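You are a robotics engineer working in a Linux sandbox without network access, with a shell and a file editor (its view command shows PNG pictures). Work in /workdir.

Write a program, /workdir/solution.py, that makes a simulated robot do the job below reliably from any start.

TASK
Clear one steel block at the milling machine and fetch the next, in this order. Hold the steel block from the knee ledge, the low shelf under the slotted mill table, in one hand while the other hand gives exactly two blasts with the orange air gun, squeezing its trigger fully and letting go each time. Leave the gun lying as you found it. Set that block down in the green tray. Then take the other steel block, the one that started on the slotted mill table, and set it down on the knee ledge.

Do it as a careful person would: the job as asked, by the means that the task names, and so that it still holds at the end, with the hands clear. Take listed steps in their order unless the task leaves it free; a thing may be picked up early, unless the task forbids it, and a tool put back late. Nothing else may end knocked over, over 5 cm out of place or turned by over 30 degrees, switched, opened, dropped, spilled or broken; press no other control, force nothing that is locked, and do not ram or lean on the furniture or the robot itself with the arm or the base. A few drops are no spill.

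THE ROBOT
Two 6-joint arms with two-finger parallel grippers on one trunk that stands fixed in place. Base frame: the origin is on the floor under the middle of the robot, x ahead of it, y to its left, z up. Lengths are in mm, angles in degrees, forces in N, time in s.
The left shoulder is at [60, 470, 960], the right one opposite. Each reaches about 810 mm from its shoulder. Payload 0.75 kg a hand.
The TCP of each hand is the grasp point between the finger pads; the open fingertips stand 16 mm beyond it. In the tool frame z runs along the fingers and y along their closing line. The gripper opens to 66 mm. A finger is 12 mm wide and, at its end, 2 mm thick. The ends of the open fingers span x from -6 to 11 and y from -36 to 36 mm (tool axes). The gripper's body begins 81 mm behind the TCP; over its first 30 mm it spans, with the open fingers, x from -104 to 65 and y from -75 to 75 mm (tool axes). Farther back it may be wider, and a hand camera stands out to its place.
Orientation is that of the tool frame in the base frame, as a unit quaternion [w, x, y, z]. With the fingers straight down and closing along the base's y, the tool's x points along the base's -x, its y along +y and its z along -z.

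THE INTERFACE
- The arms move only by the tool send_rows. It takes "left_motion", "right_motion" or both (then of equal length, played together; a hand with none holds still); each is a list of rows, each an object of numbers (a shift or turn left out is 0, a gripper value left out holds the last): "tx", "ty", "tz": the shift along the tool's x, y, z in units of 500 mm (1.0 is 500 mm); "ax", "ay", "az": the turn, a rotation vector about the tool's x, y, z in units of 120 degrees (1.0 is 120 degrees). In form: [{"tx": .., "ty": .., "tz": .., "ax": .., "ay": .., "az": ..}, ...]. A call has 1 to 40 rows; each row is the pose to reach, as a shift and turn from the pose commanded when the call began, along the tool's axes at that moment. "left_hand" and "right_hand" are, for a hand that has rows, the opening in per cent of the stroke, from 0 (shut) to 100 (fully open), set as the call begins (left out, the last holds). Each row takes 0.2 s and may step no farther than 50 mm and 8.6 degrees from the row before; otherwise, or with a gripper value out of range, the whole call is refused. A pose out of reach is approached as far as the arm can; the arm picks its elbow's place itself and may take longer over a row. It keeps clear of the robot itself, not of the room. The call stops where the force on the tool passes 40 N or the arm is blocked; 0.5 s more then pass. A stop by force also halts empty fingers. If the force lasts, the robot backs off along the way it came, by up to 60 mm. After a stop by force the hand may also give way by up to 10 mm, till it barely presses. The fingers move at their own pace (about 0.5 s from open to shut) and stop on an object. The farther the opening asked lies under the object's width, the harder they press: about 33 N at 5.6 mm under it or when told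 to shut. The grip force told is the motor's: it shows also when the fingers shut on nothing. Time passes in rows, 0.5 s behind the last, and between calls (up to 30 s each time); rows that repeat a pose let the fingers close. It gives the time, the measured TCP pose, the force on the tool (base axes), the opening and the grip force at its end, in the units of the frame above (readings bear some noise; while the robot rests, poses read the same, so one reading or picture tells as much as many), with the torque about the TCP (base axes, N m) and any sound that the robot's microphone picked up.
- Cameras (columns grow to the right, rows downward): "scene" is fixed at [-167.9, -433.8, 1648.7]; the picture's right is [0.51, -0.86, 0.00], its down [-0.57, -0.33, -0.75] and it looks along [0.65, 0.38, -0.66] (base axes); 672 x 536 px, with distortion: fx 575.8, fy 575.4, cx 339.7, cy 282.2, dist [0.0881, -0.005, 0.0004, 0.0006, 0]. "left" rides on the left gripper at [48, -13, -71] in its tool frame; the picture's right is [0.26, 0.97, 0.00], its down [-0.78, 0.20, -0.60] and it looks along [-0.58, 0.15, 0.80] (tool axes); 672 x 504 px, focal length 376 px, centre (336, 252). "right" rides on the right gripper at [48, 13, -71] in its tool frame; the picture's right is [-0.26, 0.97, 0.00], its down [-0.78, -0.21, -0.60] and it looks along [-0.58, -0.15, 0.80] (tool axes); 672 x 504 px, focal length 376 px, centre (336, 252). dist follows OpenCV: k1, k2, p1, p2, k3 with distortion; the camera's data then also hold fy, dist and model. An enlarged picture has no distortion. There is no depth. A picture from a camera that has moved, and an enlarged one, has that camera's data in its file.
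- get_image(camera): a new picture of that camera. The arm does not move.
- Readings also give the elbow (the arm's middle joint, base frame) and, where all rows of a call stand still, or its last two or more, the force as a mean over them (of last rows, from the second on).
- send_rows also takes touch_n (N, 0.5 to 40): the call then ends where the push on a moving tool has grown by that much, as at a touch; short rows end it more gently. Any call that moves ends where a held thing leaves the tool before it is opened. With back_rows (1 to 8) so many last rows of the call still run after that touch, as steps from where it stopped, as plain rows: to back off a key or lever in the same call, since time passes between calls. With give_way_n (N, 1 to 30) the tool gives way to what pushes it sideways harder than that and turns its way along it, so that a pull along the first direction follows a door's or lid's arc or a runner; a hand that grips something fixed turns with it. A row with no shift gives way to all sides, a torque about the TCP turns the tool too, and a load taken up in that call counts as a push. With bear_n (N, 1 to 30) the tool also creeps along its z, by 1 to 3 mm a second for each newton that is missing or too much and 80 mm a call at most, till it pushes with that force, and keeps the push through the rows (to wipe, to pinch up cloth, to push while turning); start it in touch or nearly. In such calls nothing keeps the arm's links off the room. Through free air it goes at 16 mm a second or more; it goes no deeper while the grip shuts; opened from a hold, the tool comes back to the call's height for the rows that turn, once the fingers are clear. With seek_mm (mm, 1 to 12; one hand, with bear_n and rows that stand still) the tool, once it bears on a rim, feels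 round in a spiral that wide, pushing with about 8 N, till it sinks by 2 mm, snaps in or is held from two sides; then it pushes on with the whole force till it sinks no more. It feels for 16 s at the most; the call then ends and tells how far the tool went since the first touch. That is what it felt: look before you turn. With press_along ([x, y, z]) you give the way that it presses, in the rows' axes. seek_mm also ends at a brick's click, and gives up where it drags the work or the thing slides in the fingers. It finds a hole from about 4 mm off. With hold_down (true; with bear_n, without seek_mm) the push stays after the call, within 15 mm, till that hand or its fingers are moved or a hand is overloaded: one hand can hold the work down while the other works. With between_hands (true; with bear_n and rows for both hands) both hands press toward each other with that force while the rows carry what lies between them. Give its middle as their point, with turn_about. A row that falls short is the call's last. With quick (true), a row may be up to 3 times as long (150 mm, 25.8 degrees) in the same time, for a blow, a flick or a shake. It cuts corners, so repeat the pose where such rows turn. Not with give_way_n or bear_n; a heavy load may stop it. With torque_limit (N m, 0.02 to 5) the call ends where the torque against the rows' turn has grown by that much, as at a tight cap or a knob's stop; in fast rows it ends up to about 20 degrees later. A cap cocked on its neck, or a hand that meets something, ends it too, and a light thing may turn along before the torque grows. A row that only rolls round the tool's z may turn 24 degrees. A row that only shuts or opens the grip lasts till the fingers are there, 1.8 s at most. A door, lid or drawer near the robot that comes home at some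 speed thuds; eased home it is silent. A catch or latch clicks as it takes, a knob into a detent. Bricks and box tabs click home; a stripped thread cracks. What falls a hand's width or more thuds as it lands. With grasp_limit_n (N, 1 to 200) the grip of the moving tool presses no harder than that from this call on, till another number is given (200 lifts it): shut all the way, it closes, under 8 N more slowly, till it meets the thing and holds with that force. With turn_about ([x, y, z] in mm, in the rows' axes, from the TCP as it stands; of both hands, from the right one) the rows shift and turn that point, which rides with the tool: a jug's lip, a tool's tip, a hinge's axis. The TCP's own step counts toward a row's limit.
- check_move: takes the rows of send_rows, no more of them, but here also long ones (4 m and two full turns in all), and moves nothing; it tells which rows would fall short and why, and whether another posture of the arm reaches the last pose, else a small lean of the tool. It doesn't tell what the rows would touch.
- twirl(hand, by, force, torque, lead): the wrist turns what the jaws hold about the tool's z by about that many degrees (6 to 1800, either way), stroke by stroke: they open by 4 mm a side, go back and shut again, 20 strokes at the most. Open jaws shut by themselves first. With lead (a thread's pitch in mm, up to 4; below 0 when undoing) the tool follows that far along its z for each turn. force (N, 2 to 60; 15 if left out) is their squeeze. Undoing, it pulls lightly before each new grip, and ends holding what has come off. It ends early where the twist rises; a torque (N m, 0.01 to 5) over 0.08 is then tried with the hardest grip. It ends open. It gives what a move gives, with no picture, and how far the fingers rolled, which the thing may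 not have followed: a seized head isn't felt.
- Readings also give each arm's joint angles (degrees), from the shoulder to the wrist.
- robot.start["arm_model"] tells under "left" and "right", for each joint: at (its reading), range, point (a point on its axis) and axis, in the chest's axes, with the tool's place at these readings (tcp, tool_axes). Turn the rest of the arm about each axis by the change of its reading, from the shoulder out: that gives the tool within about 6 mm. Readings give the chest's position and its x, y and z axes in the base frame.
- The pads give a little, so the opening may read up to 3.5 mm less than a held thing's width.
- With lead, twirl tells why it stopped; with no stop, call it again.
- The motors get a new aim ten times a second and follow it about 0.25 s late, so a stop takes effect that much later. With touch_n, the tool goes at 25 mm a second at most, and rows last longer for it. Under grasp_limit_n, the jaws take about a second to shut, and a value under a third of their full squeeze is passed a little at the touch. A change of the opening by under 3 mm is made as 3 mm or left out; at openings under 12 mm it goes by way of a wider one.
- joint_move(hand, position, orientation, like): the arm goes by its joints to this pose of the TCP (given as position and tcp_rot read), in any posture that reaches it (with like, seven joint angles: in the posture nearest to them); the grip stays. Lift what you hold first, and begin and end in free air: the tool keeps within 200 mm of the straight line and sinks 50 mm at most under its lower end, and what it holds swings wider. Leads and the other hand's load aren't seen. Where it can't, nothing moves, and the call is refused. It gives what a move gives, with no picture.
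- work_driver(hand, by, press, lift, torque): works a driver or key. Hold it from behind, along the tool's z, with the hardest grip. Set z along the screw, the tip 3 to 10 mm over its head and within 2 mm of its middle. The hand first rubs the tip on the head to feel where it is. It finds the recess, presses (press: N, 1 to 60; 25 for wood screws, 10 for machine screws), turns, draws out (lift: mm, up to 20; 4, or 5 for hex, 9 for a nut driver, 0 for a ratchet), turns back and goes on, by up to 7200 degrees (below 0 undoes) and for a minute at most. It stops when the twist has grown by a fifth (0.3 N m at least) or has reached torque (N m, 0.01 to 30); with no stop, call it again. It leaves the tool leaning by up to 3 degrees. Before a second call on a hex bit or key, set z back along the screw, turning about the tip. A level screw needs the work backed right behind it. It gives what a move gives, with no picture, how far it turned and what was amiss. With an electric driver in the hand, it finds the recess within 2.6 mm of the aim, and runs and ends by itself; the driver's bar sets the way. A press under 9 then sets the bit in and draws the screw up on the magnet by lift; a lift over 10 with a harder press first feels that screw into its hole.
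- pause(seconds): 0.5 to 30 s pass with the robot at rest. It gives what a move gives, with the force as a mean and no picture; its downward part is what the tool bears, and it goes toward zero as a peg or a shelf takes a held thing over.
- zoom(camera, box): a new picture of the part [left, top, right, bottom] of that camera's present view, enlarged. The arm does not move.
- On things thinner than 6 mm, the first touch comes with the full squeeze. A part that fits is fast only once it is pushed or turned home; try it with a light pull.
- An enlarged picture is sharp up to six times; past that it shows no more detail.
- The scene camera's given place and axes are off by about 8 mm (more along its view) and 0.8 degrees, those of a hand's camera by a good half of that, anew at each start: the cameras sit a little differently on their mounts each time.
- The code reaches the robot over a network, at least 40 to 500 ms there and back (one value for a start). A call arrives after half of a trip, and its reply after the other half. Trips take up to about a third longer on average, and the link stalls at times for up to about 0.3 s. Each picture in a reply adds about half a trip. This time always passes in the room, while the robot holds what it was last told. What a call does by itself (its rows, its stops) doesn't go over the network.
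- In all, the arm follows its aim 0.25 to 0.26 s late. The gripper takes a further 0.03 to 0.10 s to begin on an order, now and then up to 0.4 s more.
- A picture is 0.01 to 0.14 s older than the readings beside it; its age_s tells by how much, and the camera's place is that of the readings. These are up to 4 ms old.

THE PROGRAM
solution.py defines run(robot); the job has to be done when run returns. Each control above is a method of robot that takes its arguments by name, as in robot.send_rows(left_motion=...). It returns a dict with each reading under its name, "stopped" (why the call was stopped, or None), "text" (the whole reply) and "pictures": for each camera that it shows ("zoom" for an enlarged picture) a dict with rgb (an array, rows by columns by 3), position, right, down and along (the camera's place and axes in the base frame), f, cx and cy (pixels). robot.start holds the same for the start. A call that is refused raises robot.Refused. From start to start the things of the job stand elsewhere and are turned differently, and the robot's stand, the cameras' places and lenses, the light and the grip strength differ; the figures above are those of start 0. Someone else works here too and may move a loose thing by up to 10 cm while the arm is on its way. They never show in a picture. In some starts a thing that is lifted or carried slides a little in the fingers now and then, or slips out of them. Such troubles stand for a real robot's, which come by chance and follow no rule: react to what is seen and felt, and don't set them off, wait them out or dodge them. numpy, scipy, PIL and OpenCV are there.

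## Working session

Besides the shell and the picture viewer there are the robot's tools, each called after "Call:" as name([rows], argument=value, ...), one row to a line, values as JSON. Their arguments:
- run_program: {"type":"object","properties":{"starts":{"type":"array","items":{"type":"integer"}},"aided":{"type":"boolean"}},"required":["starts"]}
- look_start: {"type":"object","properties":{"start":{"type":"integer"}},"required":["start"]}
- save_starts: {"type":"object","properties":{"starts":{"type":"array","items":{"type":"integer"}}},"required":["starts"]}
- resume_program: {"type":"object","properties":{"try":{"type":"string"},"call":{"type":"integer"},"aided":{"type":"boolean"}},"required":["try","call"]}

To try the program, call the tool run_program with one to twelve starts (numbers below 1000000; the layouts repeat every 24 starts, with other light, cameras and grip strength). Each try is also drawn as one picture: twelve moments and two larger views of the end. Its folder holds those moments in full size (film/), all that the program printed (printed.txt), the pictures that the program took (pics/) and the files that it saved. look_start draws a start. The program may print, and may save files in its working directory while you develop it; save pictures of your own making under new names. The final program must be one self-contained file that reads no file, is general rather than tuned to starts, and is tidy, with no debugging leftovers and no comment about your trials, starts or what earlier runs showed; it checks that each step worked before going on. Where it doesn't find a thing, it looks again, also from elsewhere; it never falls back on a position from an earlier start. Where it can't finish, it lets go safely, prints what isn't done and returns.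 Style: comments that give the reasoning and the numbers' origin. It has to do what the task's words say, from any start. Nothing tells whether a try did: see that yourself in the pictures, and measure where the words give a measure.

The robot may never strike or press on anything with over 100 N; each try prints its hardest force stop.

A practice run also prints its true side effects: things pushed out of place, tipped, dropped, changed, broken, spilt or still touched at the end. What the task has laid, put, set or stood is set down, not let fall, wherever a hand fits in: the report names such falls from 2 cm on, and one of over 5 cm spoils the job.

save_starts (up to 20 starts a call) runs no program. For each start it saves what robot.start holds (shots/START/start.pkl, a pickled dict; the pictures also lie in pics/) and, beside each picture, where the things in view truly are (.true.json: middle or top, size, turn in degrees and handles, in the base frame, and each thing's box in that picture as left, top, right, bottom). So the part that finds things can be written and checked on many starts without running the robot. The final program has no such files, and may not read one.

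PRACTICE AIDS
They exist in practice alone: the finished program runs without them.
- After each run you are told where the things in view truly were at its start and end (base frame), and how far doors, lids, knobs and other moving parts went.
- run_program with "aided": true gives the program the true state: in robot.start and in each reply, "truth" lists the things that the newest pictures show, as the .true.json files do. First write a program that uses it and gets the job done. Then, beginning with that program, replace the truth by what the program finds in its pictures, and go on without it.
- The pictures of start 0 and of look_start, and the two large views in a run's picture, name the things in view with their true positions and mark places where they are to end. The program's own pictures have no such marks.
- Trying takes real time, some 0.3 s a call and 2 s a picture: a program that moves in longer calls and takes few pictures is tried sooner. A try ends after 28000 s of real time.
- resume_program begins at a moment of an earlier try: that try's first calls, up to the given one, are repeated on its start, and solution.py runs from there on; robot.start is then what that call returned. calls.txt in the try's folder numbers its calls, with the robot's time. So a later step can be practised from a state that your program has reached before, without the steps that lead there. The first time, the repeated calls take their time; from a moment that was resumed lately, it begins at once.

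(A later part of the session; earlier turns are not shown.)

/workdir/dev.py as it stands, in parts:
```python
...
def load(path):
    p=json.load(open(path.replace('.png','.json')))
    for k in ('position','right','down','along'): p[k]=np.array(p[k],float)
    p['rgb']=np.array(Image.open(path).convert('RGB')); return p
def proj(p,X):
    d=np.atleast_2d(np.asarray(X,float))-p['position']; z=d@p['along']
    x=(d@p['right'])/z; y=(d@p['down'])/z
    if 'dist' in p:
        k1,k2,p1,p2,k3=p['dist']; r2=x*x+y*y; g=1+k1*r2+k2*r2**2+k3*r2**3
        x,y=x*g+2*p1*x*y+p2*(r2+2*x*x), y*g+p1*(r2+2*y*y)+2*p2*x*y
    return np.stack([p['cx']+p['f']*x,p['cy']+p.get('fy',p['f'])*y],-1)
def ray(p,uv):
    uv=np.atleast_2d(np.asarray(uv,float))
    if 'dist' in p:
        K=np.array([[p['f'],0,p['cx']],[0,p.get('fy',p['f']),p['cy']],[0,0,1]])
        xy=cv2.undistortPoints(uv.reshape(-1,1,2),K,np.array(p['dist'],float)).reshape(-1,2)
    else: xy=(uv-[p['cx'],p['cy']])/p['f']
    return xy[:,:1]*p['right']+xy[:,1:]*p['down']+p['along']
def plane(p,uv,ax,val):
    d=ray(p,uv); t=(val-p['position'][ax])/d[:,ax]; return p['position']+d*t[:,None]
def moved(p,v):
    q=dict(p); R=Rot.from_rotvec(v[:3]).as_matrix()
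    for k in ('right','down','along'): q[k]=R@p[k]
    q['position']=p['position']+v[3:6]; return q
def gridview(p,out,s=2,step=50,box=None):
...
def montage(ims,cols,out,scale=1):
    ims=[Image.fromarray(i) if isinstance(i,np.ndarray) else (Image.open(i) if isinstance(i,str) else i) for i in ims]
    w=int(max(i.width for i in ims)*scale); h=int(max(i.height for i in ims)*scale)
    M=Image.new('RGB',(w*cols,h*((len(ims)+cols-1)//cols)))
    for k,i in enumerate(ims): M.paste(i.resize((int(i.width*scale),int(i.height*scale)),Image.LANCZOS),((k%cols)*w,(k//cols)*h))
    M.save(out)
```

View /workdir/my/a.png

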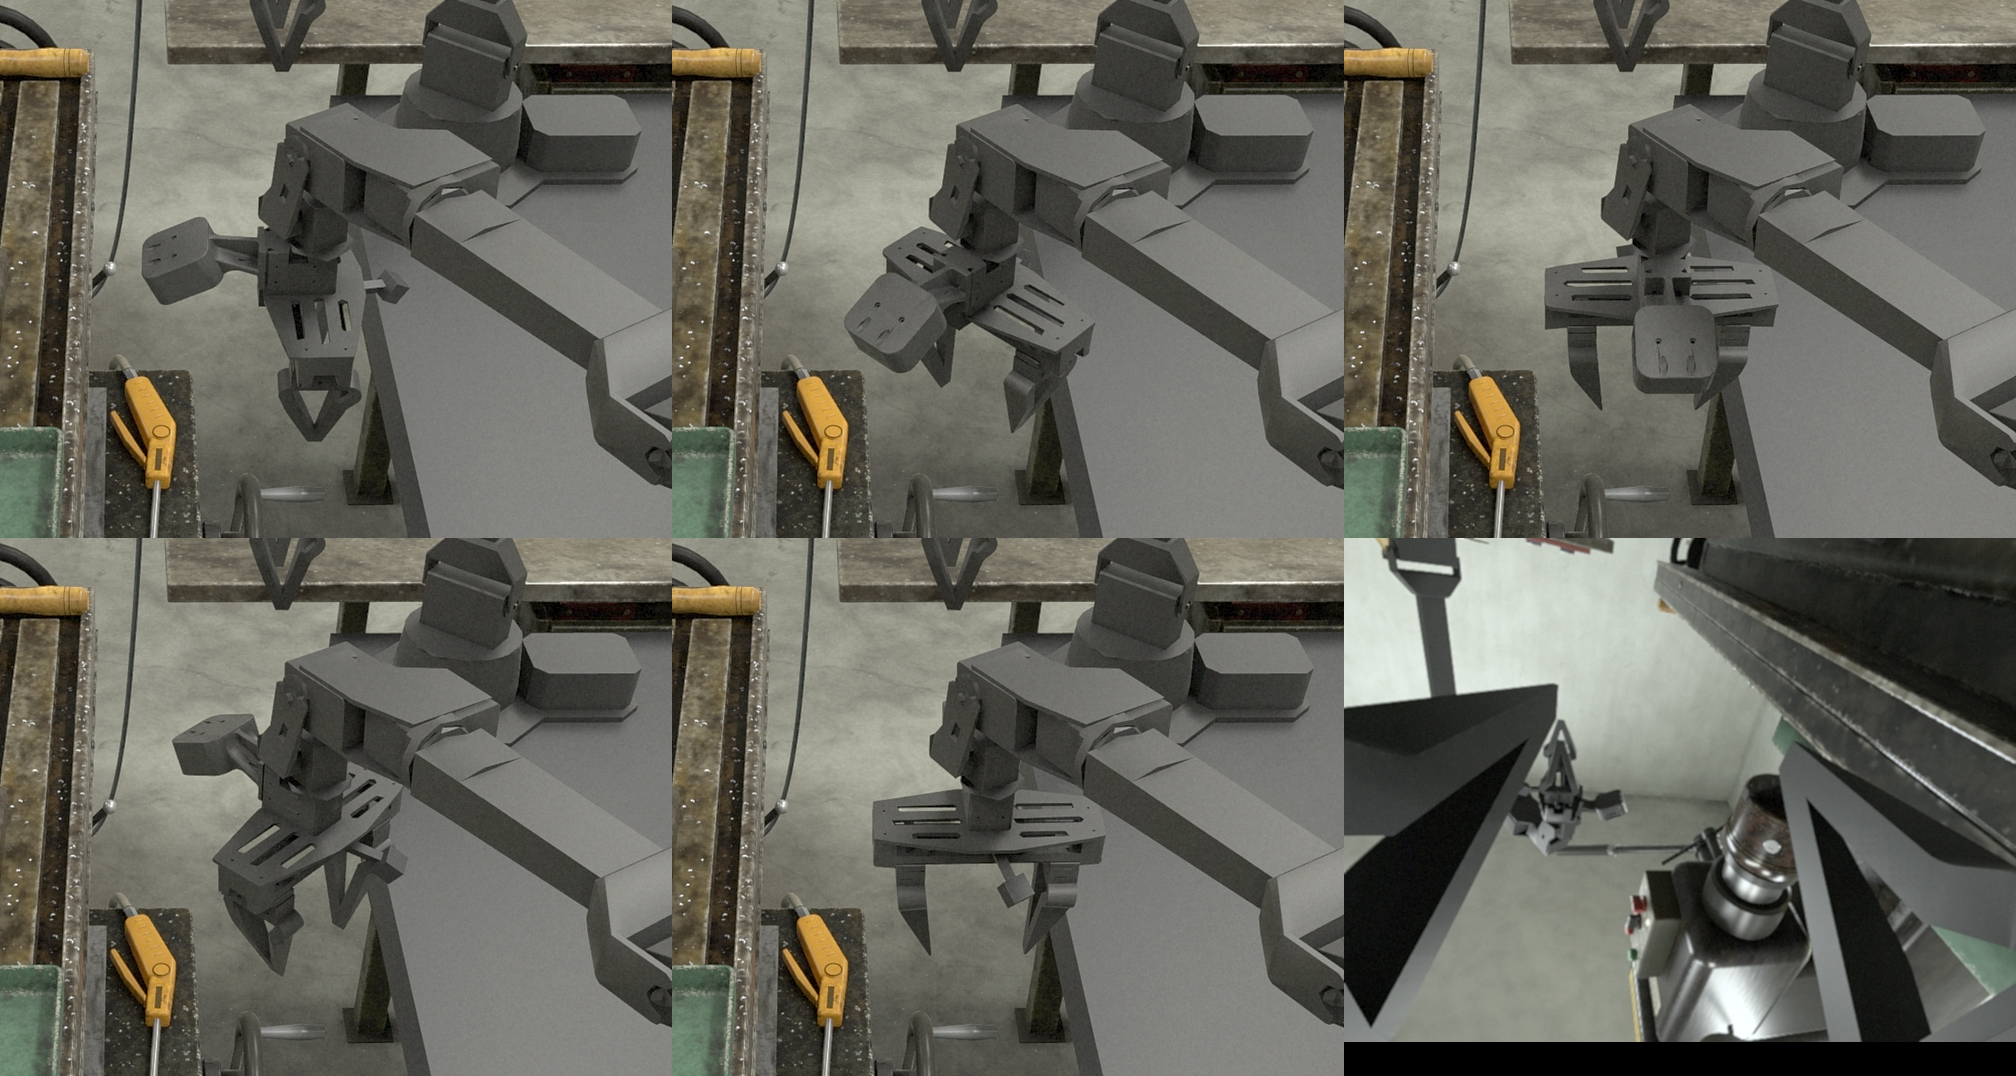

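```bash
cd /workdir; python3 -c "
from dev import *
gridview(load('runs/003_start7/pics/001_zoom.png'),'my/a.png',s=3)
gridview(load('runs/003_start12/pics/001_zoom.png'),'my/b.png',s=3)
"
```

```text
(no output)
```

View /workdir/my/a.png

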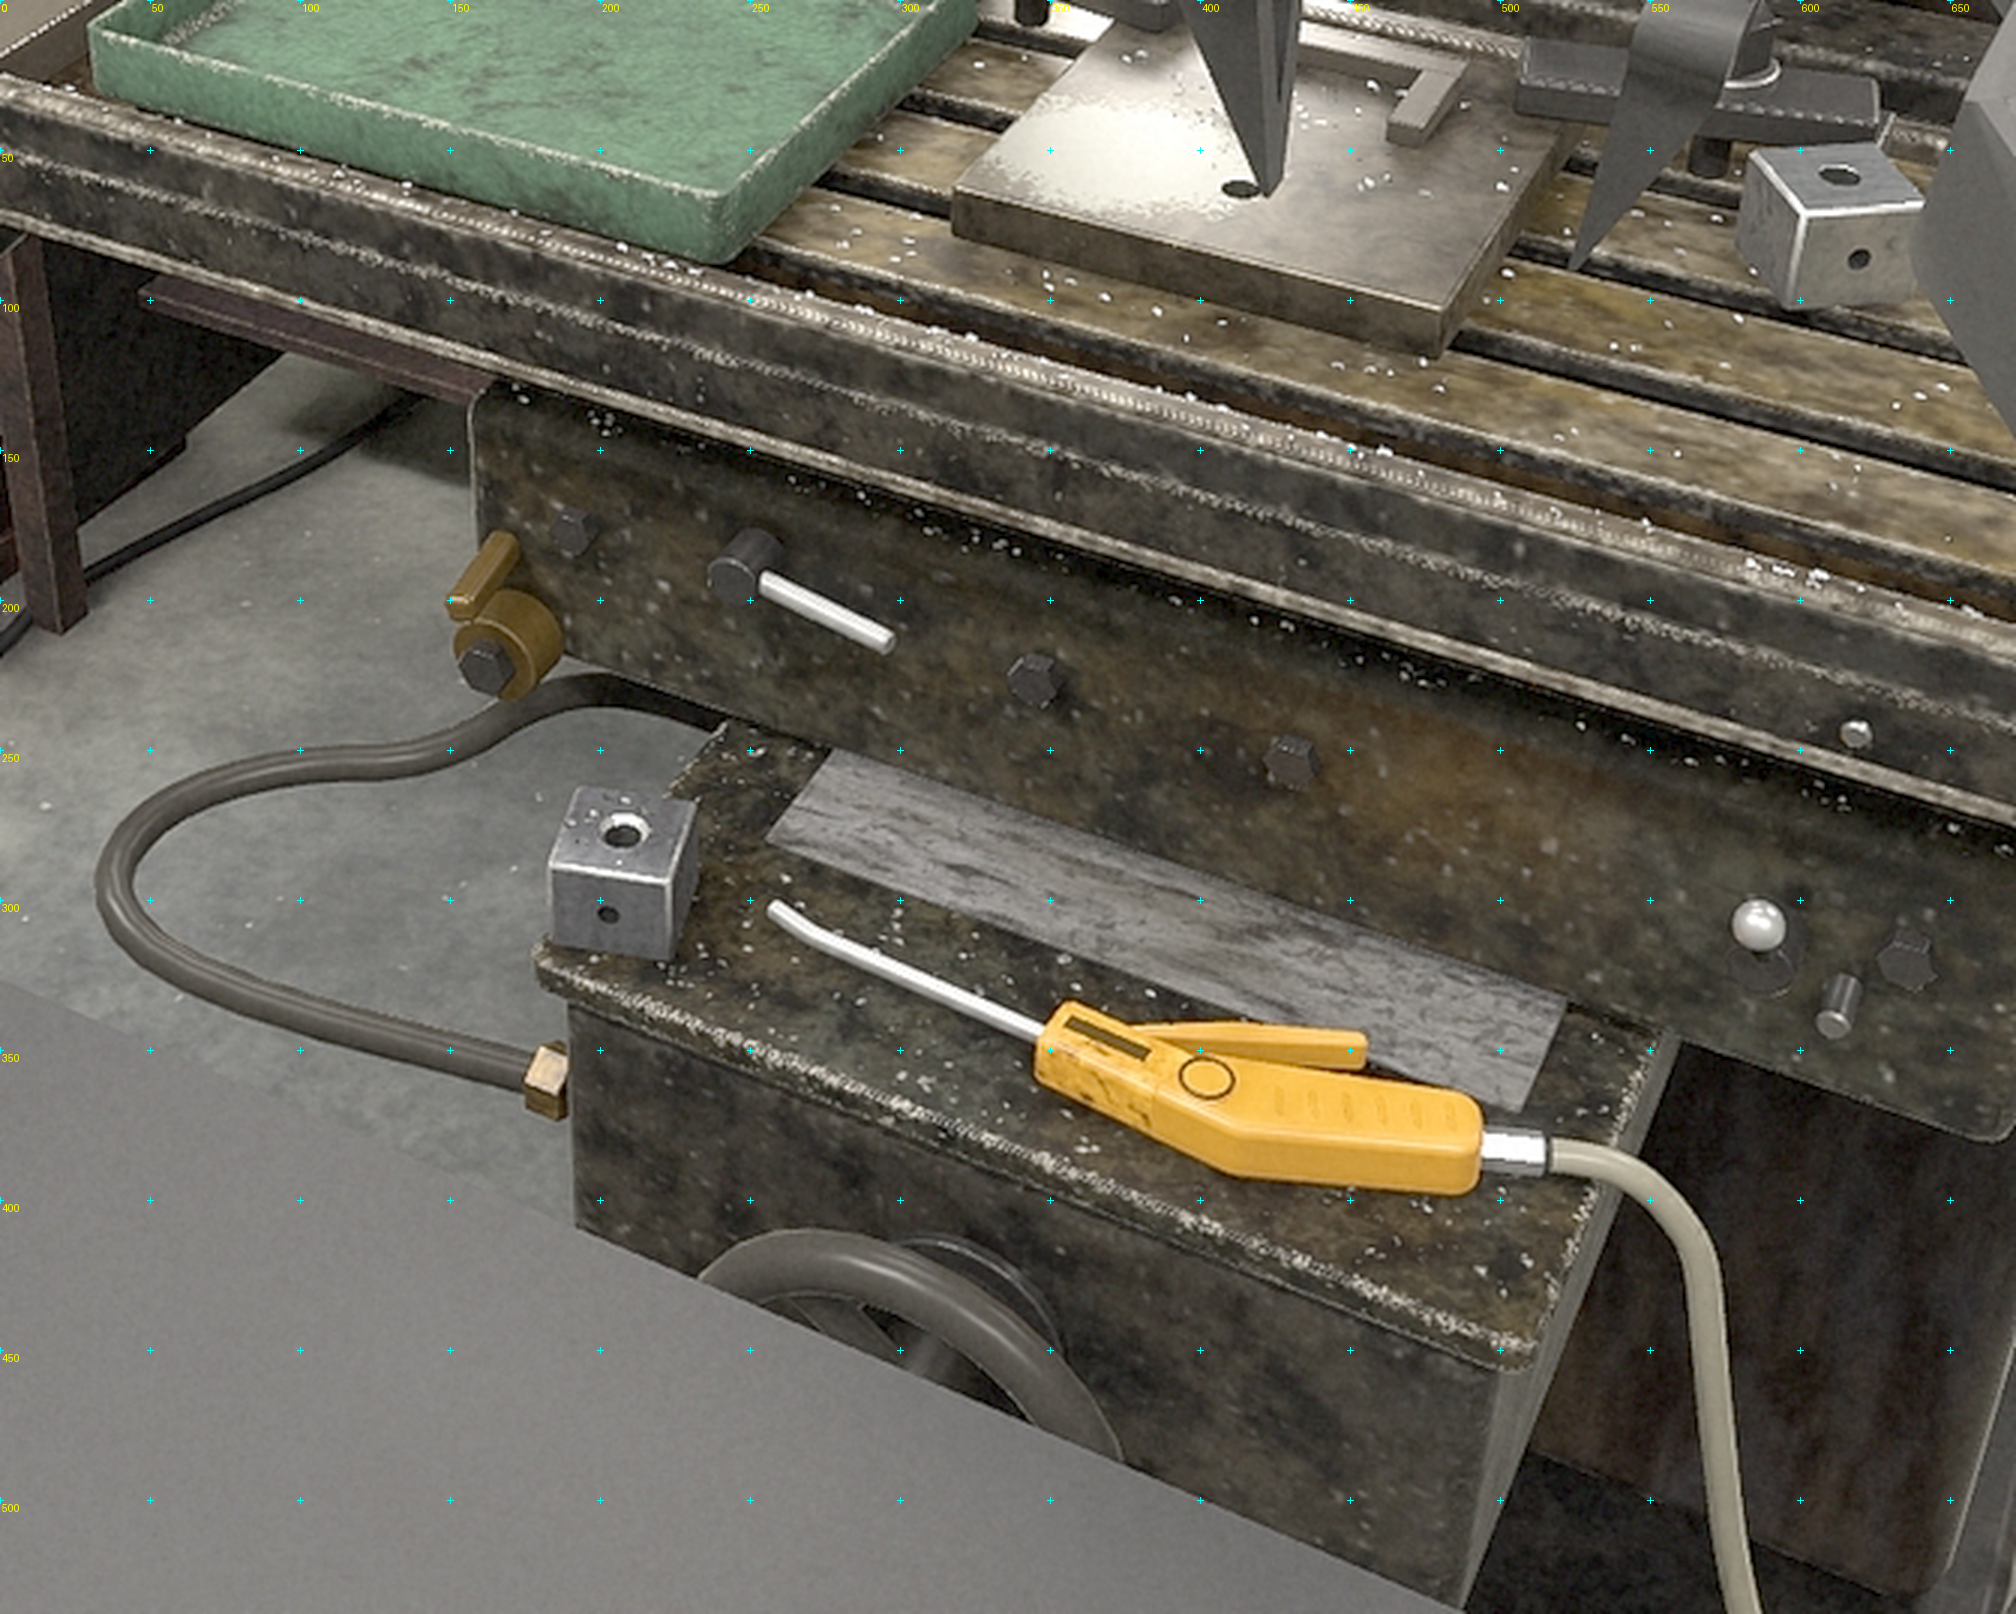

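View /workdir/my/b.png

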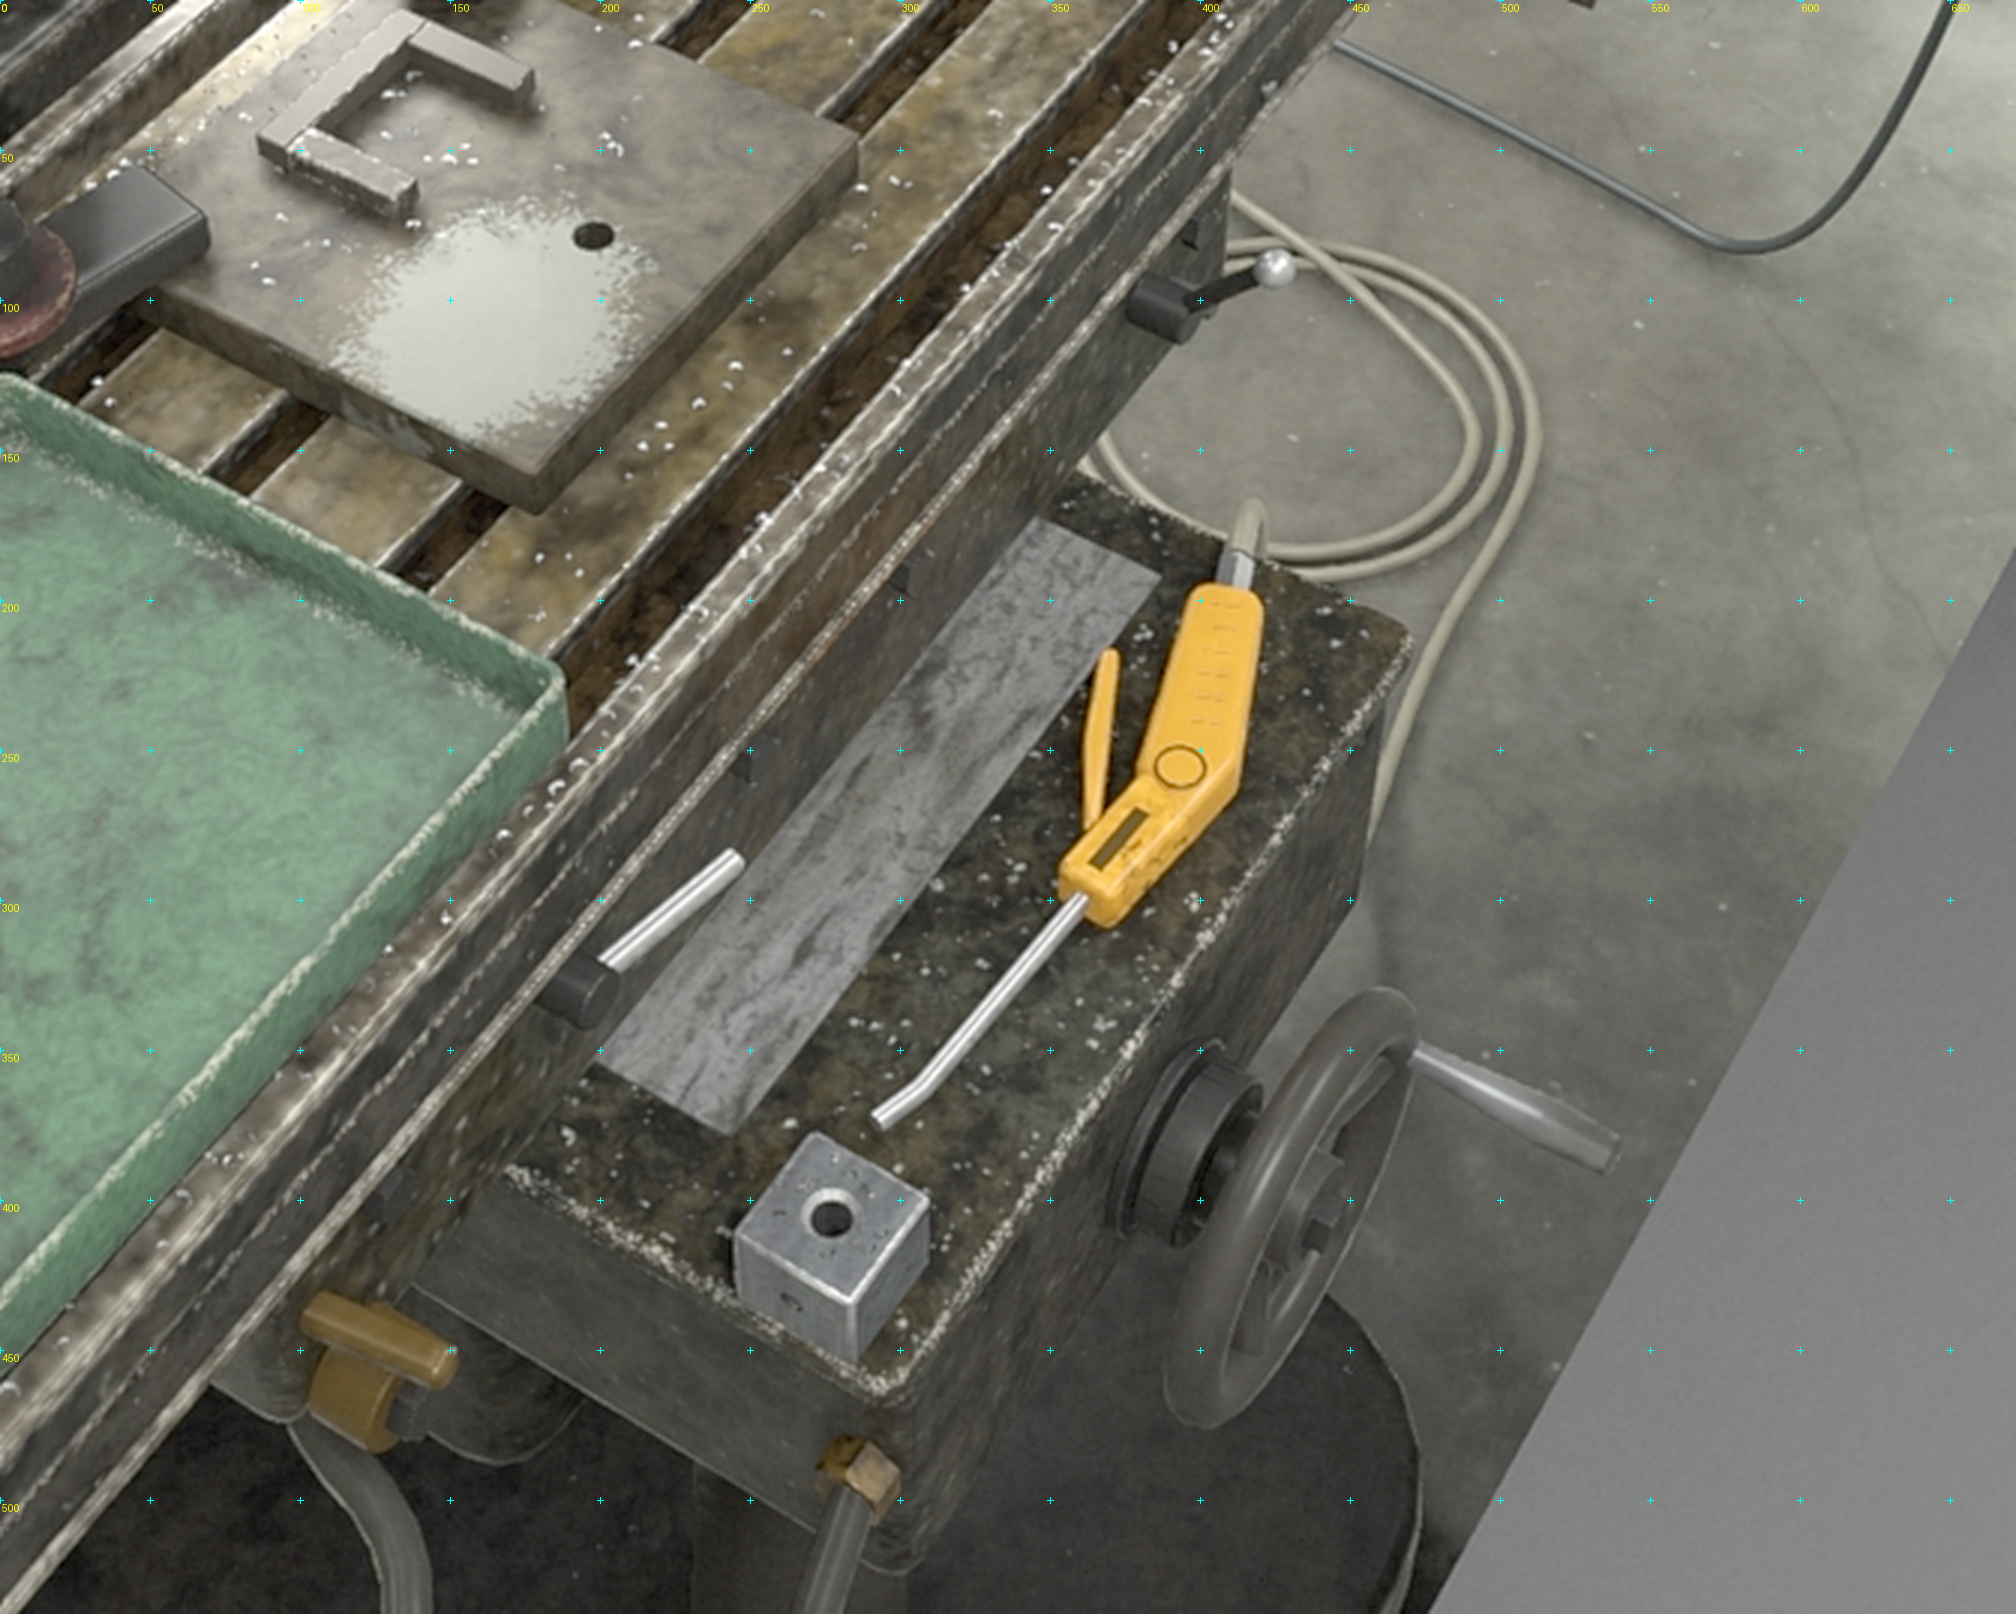

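```bash
cd /workdir; cat > tri.py <<'EOF'
from dev import *
a=load('runs/003_start7/pics/001_zoom.png'); a['position']+=[0,100,0]
b=load('runs/003_start12/pics/001_zoom.png')
ka=[((626,829),(385,75,764)),((1838,173),(623,-233,976)),((1759,924),(433,-272,837)),((722,197),(463,79,968)),((92,22),(463,333,968))]
kb=[((830,1212),(386,72,764)),((1274,267),(433,-272,837)),((558,675),(463,79,968)),((8,378),(657,78,968))]
U={'nozzle':((773,908),(878,1120)),'ring':((1206,1077),(1179,766)),'trigtip':((1362,1037),(1108,652)),'wayL':((765,840),(727,1136)),'wayR':((1520,1112),(1162,576)),
'plateL':((955,188),(535,477)),'plateR':((1443,318),(857,137)),'hole':((1241,188),(593,235)),'levertip':((888,643),(738,857)),'hub':((732,573),(597,998)),'tablebolt':((1856,733),(1270,92)),
'ledgeL':((535,950),(895,1392)),'ledgeR':((1530,1350),(1412,632)),'valve':((460,603),(445,1368)),'bolt1':((1033,680),(745,762)),'bolt2':((1289,762),(905,575))}
def res(v):
    A=moved(a,v[:6]);B=moved(b,v[6:12]); r=[v[0:3]/0.014,v[3:6]/8,v[6:9]/0.014,v[9:12]/8]
    for P,k in((A,ka),(B,kb)):
        for uv,X in k: r.append(proj(P,X)[0]-np.array(uv)/3)
    for i,(n,(u,w)) in enumerate(U.items()):
        X=v[12+3*i:15+3*i]; r+= [proj(A,X)[0]-np.array(u)/3,proj(B,X)[0]-np.array(w)/3]
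    return np.concatenate(r)
s=least_squares(res,np.r_[np.zeros(12),np.tile([450,0,800.],len(U))],x_scale='jac'); v=s.x
print(np.round(v[:12],3),np.abs(s.fun).max())
for i,n in enumerate(U): print(n,np.round(v[12+3*i:15+3*i],1))
A=moved(a,v[:6]);B=moved(b,v[6:12])
def line(name,u,w):
    # edge along y seen in both: intersect in x-z
    d1=ray(A,np.array(u)/3)[0];d2=ray(B,np.array(w)/3)[0]
    t=np.linalg.solve(np.array([[d1[0],-d2[0]],[d1[2],-d2[2]]]),(B['position']-A['position'])[[0,2]])
    print(name,np.round(A['position']+d1*t[0],1))
line('table top front',(1200,432),(900,410)); line('table bottom front',(1200,598),(900,560)); line('table mid',(1200,497),(900,462))
print('saddle bottom x=480',plane(A,np.array([[600,665],[1680,1040],[1985,1140],[480,395]])/3,0,480))
print('robot table edge z=833',plane(A,np.array([[0,980],[1460,1610]])/3,2,833),plane(B,np.array([[2010,555],[1432,1610]])/3,2,833))
print('table top z=940',plane(A,np.array([[1200,432],[1200,400]])/3,2,940), plane(B,np.array([[900,410]])/3,2,940))
print('table bottom x=445',plane(A,np.array([[1200,598]])/3,0,445), plane(B,np.array([[900,560]])/3,0,445))
print('wheel top',plane(A,np.array([[850,1232]])/3,0,300), plane(B,np.array([[1290,1090]])/3,0,300))
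import pickle; pickle.dump(v[:12],open('my/corr.pkl','wb'))
# top view of the gun
z=moved(load('runs/003_start12/pics/003_zoom.png'),v[6:12])
xs=np.arange(340,480,0.2); ys=np.arange(-250,40,0.2)
ims=[]
for h in (749,743):
    G=np.stack(np.meshgrid(ys,xs),-1); X=np.stack([G[...,1],G[...,0],np.full(G.shape[:2],h)],-1)
    uv=proj(z,X.reshape(-1,3)).reshape(len(xs),len(ys),2).astype(np.float32)
    im=Image.fromarray(cv2.remap(z['rgb'],uv[...,0],uv[...,1],cv2.INTER_CUBIC)); d=ImageDraw.Draw(im)
    for x in range(340,480,10):
        d.text((0,(x-340)*5),str(x),fill='yellow')
        for y in range(-250,40,10):
            d.ellipse([(y+250)*5-1,(x-340)*5-1,(y+250)*5+1,(x-340)*5+1],fill='cyan')
    for y in range(-250,40,10): d.text(((y+250)*5,0),str(y),fill='yellow')
    ims.append(im)
montage(ims,1,'my/a.png')
EOF
python3 tri.py
```

```text
[ 8.0000e-03  1.7000e-02  1.4000e-02 -6.6950e+00 -2.5960e+00  1.3818e+01
 -3.0000e-03  1.2000e-02  6.0000e-03  4.3970e+00 -3.1790e+00  4.2330e+00] 2.03641151863881
nozzle [400.1  26.7 738. ]
ring [ 384.9 -130.9  750.4]
trigtip [ 432.1 -165.6  742.2]
wayL [440.1  50.5 726.7]
wayR [ 438.9 -215.7  727.8]
plateL [515.1  21.3 958.6]
plateR [ 515.6 -141.6  957.4]
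hole [556.  -61.9 960.8]
levertip [457.9  13.7 814.9]
hub [463.9  76.8 816.9]
tablebolt [ 447.2 -285.2  901.1]
ledgeL [351.9  93.2 727.4]
ledgeR [ 354.1 -243.4  723.9]
valve [444.7 177.7 780.1]
bolt1 [484.9 -28.  795.9]
bolt2 [ 483.7 -118.4  796.9]
table top front [456.9 -87.1 932.6]
table bottom front [452.5 -93.3 875.3]
table mid [457.6 -88.8 908.7]
saddle bottom x=480 [[ 480.          140.46916384  741.74851553]
 [ 480.         -253.26804486  740.43571923]
 [ 480.         -344.12478478  742.41655694]
 [ 480.          187.390486    846.53346462]]
robot table edge z=833 [[ 177.42067701  159.98441142  833.        ]
 [ 178.79025137 -262.7841721   833.        ]] [[ 176.4844046  -288.54266335  833.        ]
 [ 175.58034547  118.28349597  833.        ]]
table top z=940 [[446.39840737 -90.55358016 940.        ]
 [462.52228154 -84.44082301 940.        ]] [[453.21362849 -68.42320173 940.        ]]
table bottom x=445 [[445.         -95.68172061 881.18301299]] [[445.         -55.50681441 891.53953212]]
wheel top [[300.         -51.05406726 722.68652701]] [[300.         -52.40574933 734.71373426]]
```

View /workdir/my/a.png

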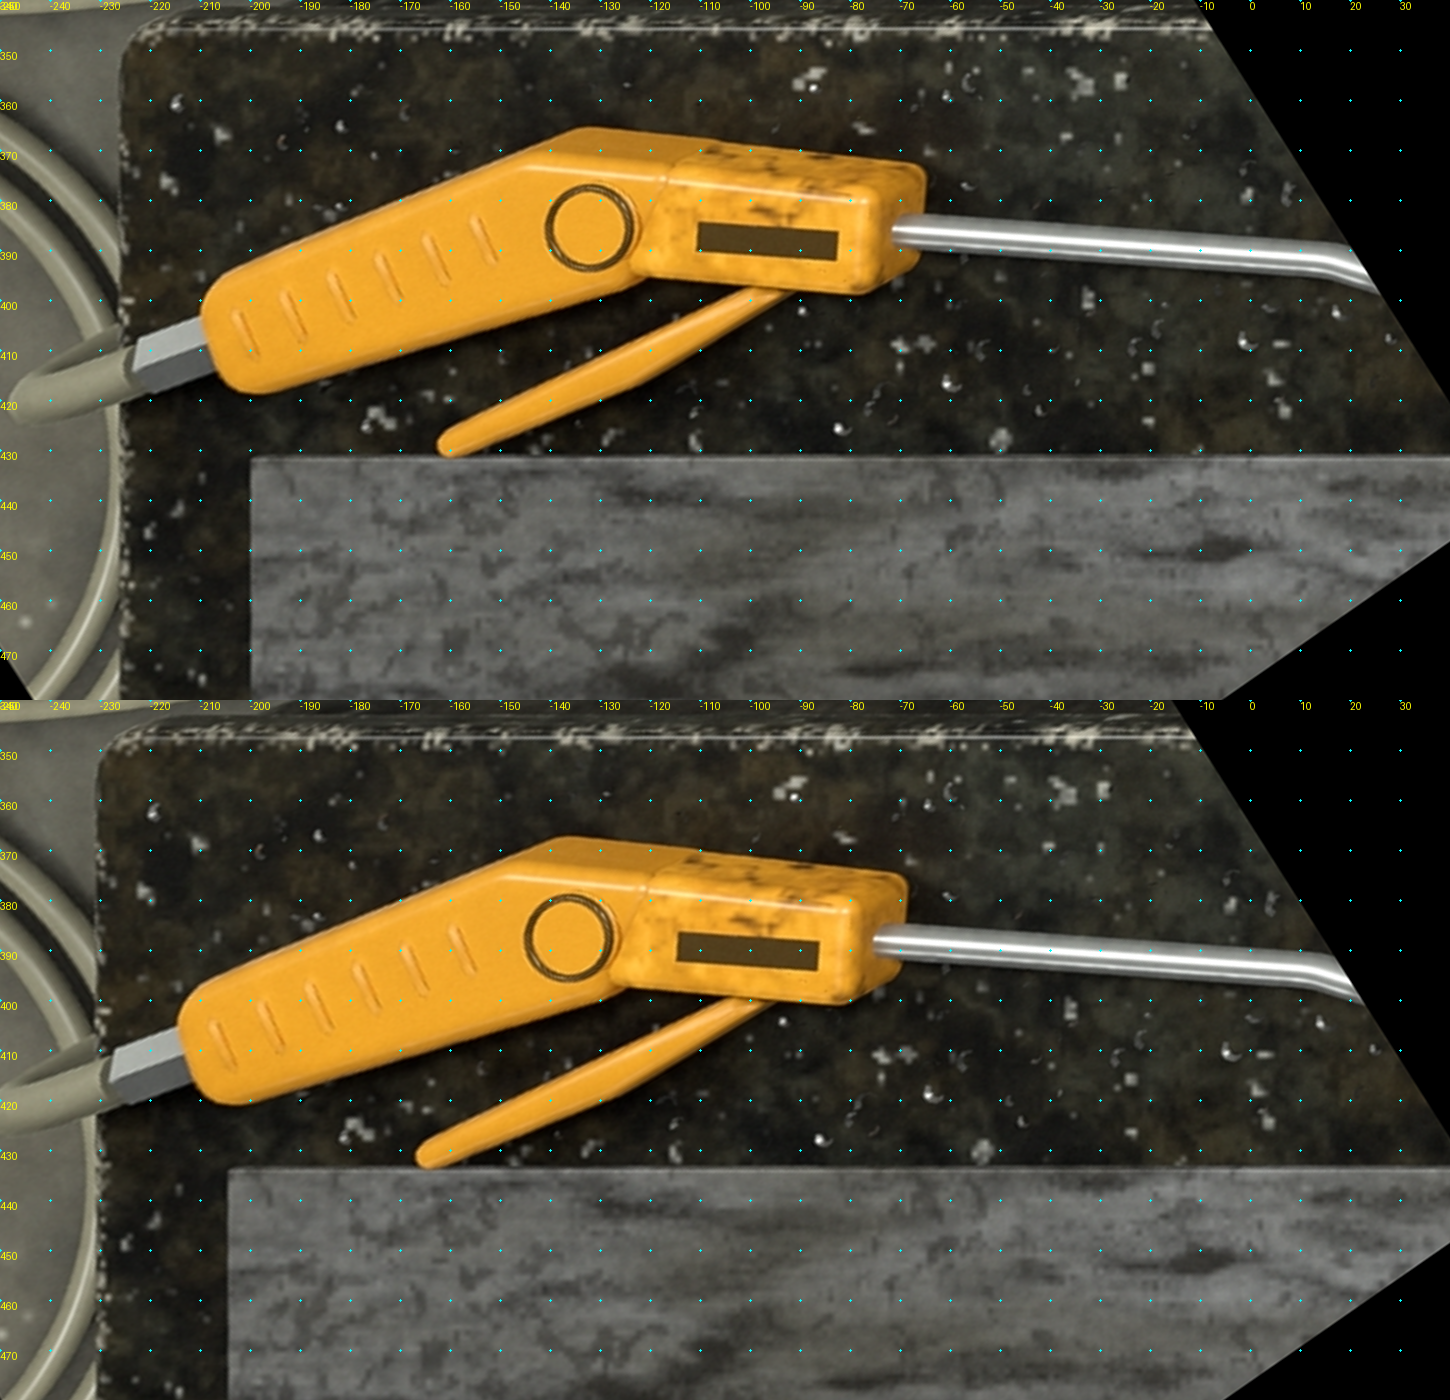

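```bash
cd /workdir; cat > kin.py <<'EOF'
import numpy as np
from scipy.spatial.transform import Rotation as Rot
def rot(seq,*a): return Rot.from_euler(seq,a if len(a)>1 else a[0],degrees=True).as_matrix()
def pose(P,R):
    T=np.eye(4); T[:3,:3]=R; T[:3,3]=P; return T
def q2R(q): return Rot.from_quat([q[1],q[2],q[3],q[0]]).as_matrix()
def R2q(R):
    q=Rot.from_matrix(R).as_quat(); return [float(q[3]),float(q[0]),float(q[1]),float(q[2])]
def ori(az,tilt,roll=0,side=0):
    return rot('z',az)@rot('x',side)@rot('y',180-tilt)@rot('z',roll)
SH={'left':np.array([60,470,960.]),'right':np.array([60,-470,960.])}
LO=np.array([-175,-104,2,-175,-105,-175.]); HI=np.array([175,70,178,175,126,175.])
def sgn(h): 
    s=-1 if h=='left' else 1
    return np.array([s,1,1,s,1,s])
def read_q(r,h): return np.array(r[h+'_joint angles'])[[0,1,3,4,5,6]]*sgn(h)
def like(q,h):
    q=q*sgn(h); return [float(v) for v in (q[0],q[1],0,q[2],q[3],q[4],q[5])]
def read_T(r,h): return pose(r[h+'_position'],q2R(r[h+'_tcp_rot']))
def chain(h,q):
    R1=rot('ZY',q[0],q[1]); E=SH[h]+R1@[60,0,300]
    R2=R1@rot('y',q[2]); W=E+300*R2[:,2]
    R3=R2@rot('z',q[3]); R4=R3@rot('y',q[4]); R=R4@rot('z',q[5])
    return pose(E,R2),pose(W,R3),pose(W,R4),pose(W+200*R[:,2],R)
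def fk(h,q): return chain(h,q)[3]
def ik(h,T):
    W=T[:3,3]-200*T[:3,2]-SH[h]; r=np.hypot(W[0],W[1]); d=np.linalg.norm(W); L=np.hypot(60,300)
    if d>L+300-0.5: return []
    a=np.degrees(np.arccos((L*L+d*d-300**2)/(2*L*d))); b=np.degrees(np.arccos((L*L+300**2-d*d)/(2*L*300)))
    off=np.degrees(np.arctan2(60,300))
    q1=np.degrees(np.arctan2(W[1],W[0])); q2=np.degrees(np.arctan2(r,W[2]))-a-off; q3=180-b+off
    M=rot('ZY',q1,q2+q3).T@T[:3,:3]
    q5=np.degrees(np.arccos(np.clip(M[2,2],-1,1))); q4=np.degrees(np.arctan2(M[1,2],M[0,2])); q6=np.degrees(np.arctan2(M[2,1],-M[2,0]))
    w=lambda x:(x+180)%360-180
    out=[np.array([q1,q2,q3,q4,q5,q6]),np.array([q1,q2,q3,w(q4+180),-q5,w(q6+180)])]
    return [q for q in out if (q>=LO).all() and (q<=HI).all()]
def grid(x,y,z,step=8):
    ax=[np.linspace(a,b,max(2,int(np.ceil((b-a)/step))+1)) for a,b in (x,y,z)]
    G=np.stack(np.meshgrid(*ax,indexing='ij'),-1)
    m=np.zeros(G.shape[:3],bool); m[[0,-1]]=1; m[:,[0,-1]]=1; m[:,:,[0,-1]]=1
    return G[m]
def hand_parts(h):
    cy=-13 if h=='left' else 13
    return {'rail':np.vstack([grid((-19,19),(-75,75),(-97,-81)),grid((-28,28),(-45,45),(-97,-88)),grid((-36,36),(-18,18),(-97,-88))]),
     'box':grid((-21,21),(-21,21),(-23,0))@rot('y',25).T+[-82.5,0,-104.6],
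     'mount':grid((-65,18),(-20,20),(-135,-97)),
     'cam':grid((42,65),(cy-12,cy+12),(-88,-64)),
     'fing':np.vstack([grid((-28,22),(s*45-9,s*45+9),(-81,-45)) for s in (-1,1)]+[grid((-15,15),(s*40-7,s*40+7),(-45,-20)) for s in (-1,1)])}
WRIST=grid((-45,20),(-26,26),(-18,68))
FORE1=grid((-20,20),(-36,36),(-100,18))
FORE2=grid((-16,16),(-20,20),(0,200),20)
BOXES={'table':((450,750),(-560,440),(876,940)),'saddle':((488,740),(-346,192),(738,880)),'knee':((350,740),(-244,96),(400,728)),
 'tlever':((453,490),(10,89),(804,828)),'slever':((423,445),(-283,-261),(826,848)),'slever2':((440,490),(-285,-259),(782,830)),
 'valve':((442,490),(158,198),(735,790)),'wheel':((288,322),(-153,13),(560,727)),'stand':((-400,177),(-700,700),(780,833)),
 'tray':((460,660),(76,336),(940,968)),'spindle':((560,690),(-135,-5),(1060,1330)),'head':((445,900),(-230,90),(1330,1800))}
def sdist(X,b):
    b=np.array(b,float); c=b.mean(1); e=(b[:,1]-b[:,0])/2; d=np.abs(X-c)-e
    return np.linalg.norm(np.maximum(d,0),axis=1)+np.minimum(d.max(1),0)
def parts(h,q):
    E,W3,W4,T=chain(h,q); tf=lambda T,X:X@T[:3,:3].T+T[:3,3]
    P={k:tf(T,v) for k,v in hand_parts(h).items()}; P['wrist']=tf(W4,WRIST); P['fore1']=tf(W3,FORE1); P['fore2']=tf(E,FORE2); return P
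def clearance(h,q,off=(0,0,0),n=3):
    out=[]
    for k,X in parts(h,q).items():
        for b,B in BOXES.items(): out.append((round(float(sdist(X-(0 if b=='stand' else np.array(off)),B).min())),k,b))
    return sorted(out)[:n]
EOF
python3 - <<'EOF'
from kin import *
from dev import *
import pickle,json,glob
print({('dist' in json.load(open(f)),json.load(open(f))['f']) for f in glob.glob('shots/*/pics/000_left.json')})
log=pickle.load(open('runs/004_start22/log.pkl','rb'))
ims=[]
for r,z in log:
    for h in ('left','right'):
        q=read_q(r,h); T=read_T(r,h); F=fk(h,q)
        print(h,np.round(F[:3,3]-T[:3,3],1),np.round(np.degrees(Rot.from_matrix(F[:3,:3].T@T[:3,:3]).magnitude()),2),[np.round(s-q,1) for s in ik(h,T)][:1])
    p=list(z['pictures'].values())[0]
    im=(255*(p['rgb']/255)**0.7).astype(np.uint8).copy()
    for i,(k,X) in enumerate(parts('left',read_q(r,'left')).items()):
        for u in proj(p,X)[::1]:
            if abs(u).max()<2000: cv2.circle(im,(int(u[0]),int(u[1])),0,[(255,0,0),(0,255,0),(0,0,255),(255,255,0),(255,0,255),(0,255,255),(255,128,0),(255,255,255)][i],-1)
    ims.append(im)
montage([ims[i] for i in (0,2,3,4)],2,'my/a.png',1.4)
EOF
```

```text
{(False, 375.5)}
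left [-0.1 -0.5 -0.2] 0.15 [array([-0. , -0.1,  0.1,  0.1, -0. , -0.1])]
right [0.2 0.3 0.2] 0.16 [array([ 0. , -0. ,  0.1, -0.1,  0. ,  0.1])]
left [ 0.  -0.2 -0.5] 0.09 [array([-0. , -0.1,  0. ,  0.1,  0. , -0.1])]
right [ 0.1  0.1 -0.2] 0.14 [array([ 0. , -0. , -0. , -0.1,  0. ,  0.1])]
left [ 0.4 -0.7  0.2] 0.17 [array([-0. , -0.1,  0.2,  0.1,  0. , -0.1])]
right [ 0.   0.2 -0.1] 0.14 [array([ 0. , -0. ,  0. , -0.1,  0. ,  0.1])]
left [ 0.1 -0.2 -1. ] 0.18 [array([ 0. , -0.2,  0.1, -0. , -0.1, -0.1])]
right [ 0.5 -0.2 -0. ] 0.07 [array([ 0.1, -0. ,  0. , -0.1, -0. ,  0.1])]
left [ 0.5 -0.4 -0.3] 0.05 [array([-0. , -0.1,  0.2, -0. , -0. , -0.1])]
right [0.6 0.2 0. ] 0.11 [array([ 0.1, -0.1,  0.1, -0.1,  0.1,  0.1])]
left [ 1.  -0.3 -0.5] 0.1 [array([-0. , -0.1,  0.2,  0. , -0.1, -0.1])]
right [0.6 0.2 0. ] 0.11 [array([ 0.1, -0.1,  0.1, -0.1,  0.1,  0.1])]
left [ 0.1 -0.3 -0.4] 0.16 [array([ 1.000e-01, -0.000e+00,  1.000e-01, -1.800e+02,  1.631e+02,
        1.799e+02])]
right [ 0.4  0.3 -0.1] 0.11 [array([ 0.1, -0. ,  0. , -0.1,  0.1,  0.1])]
```

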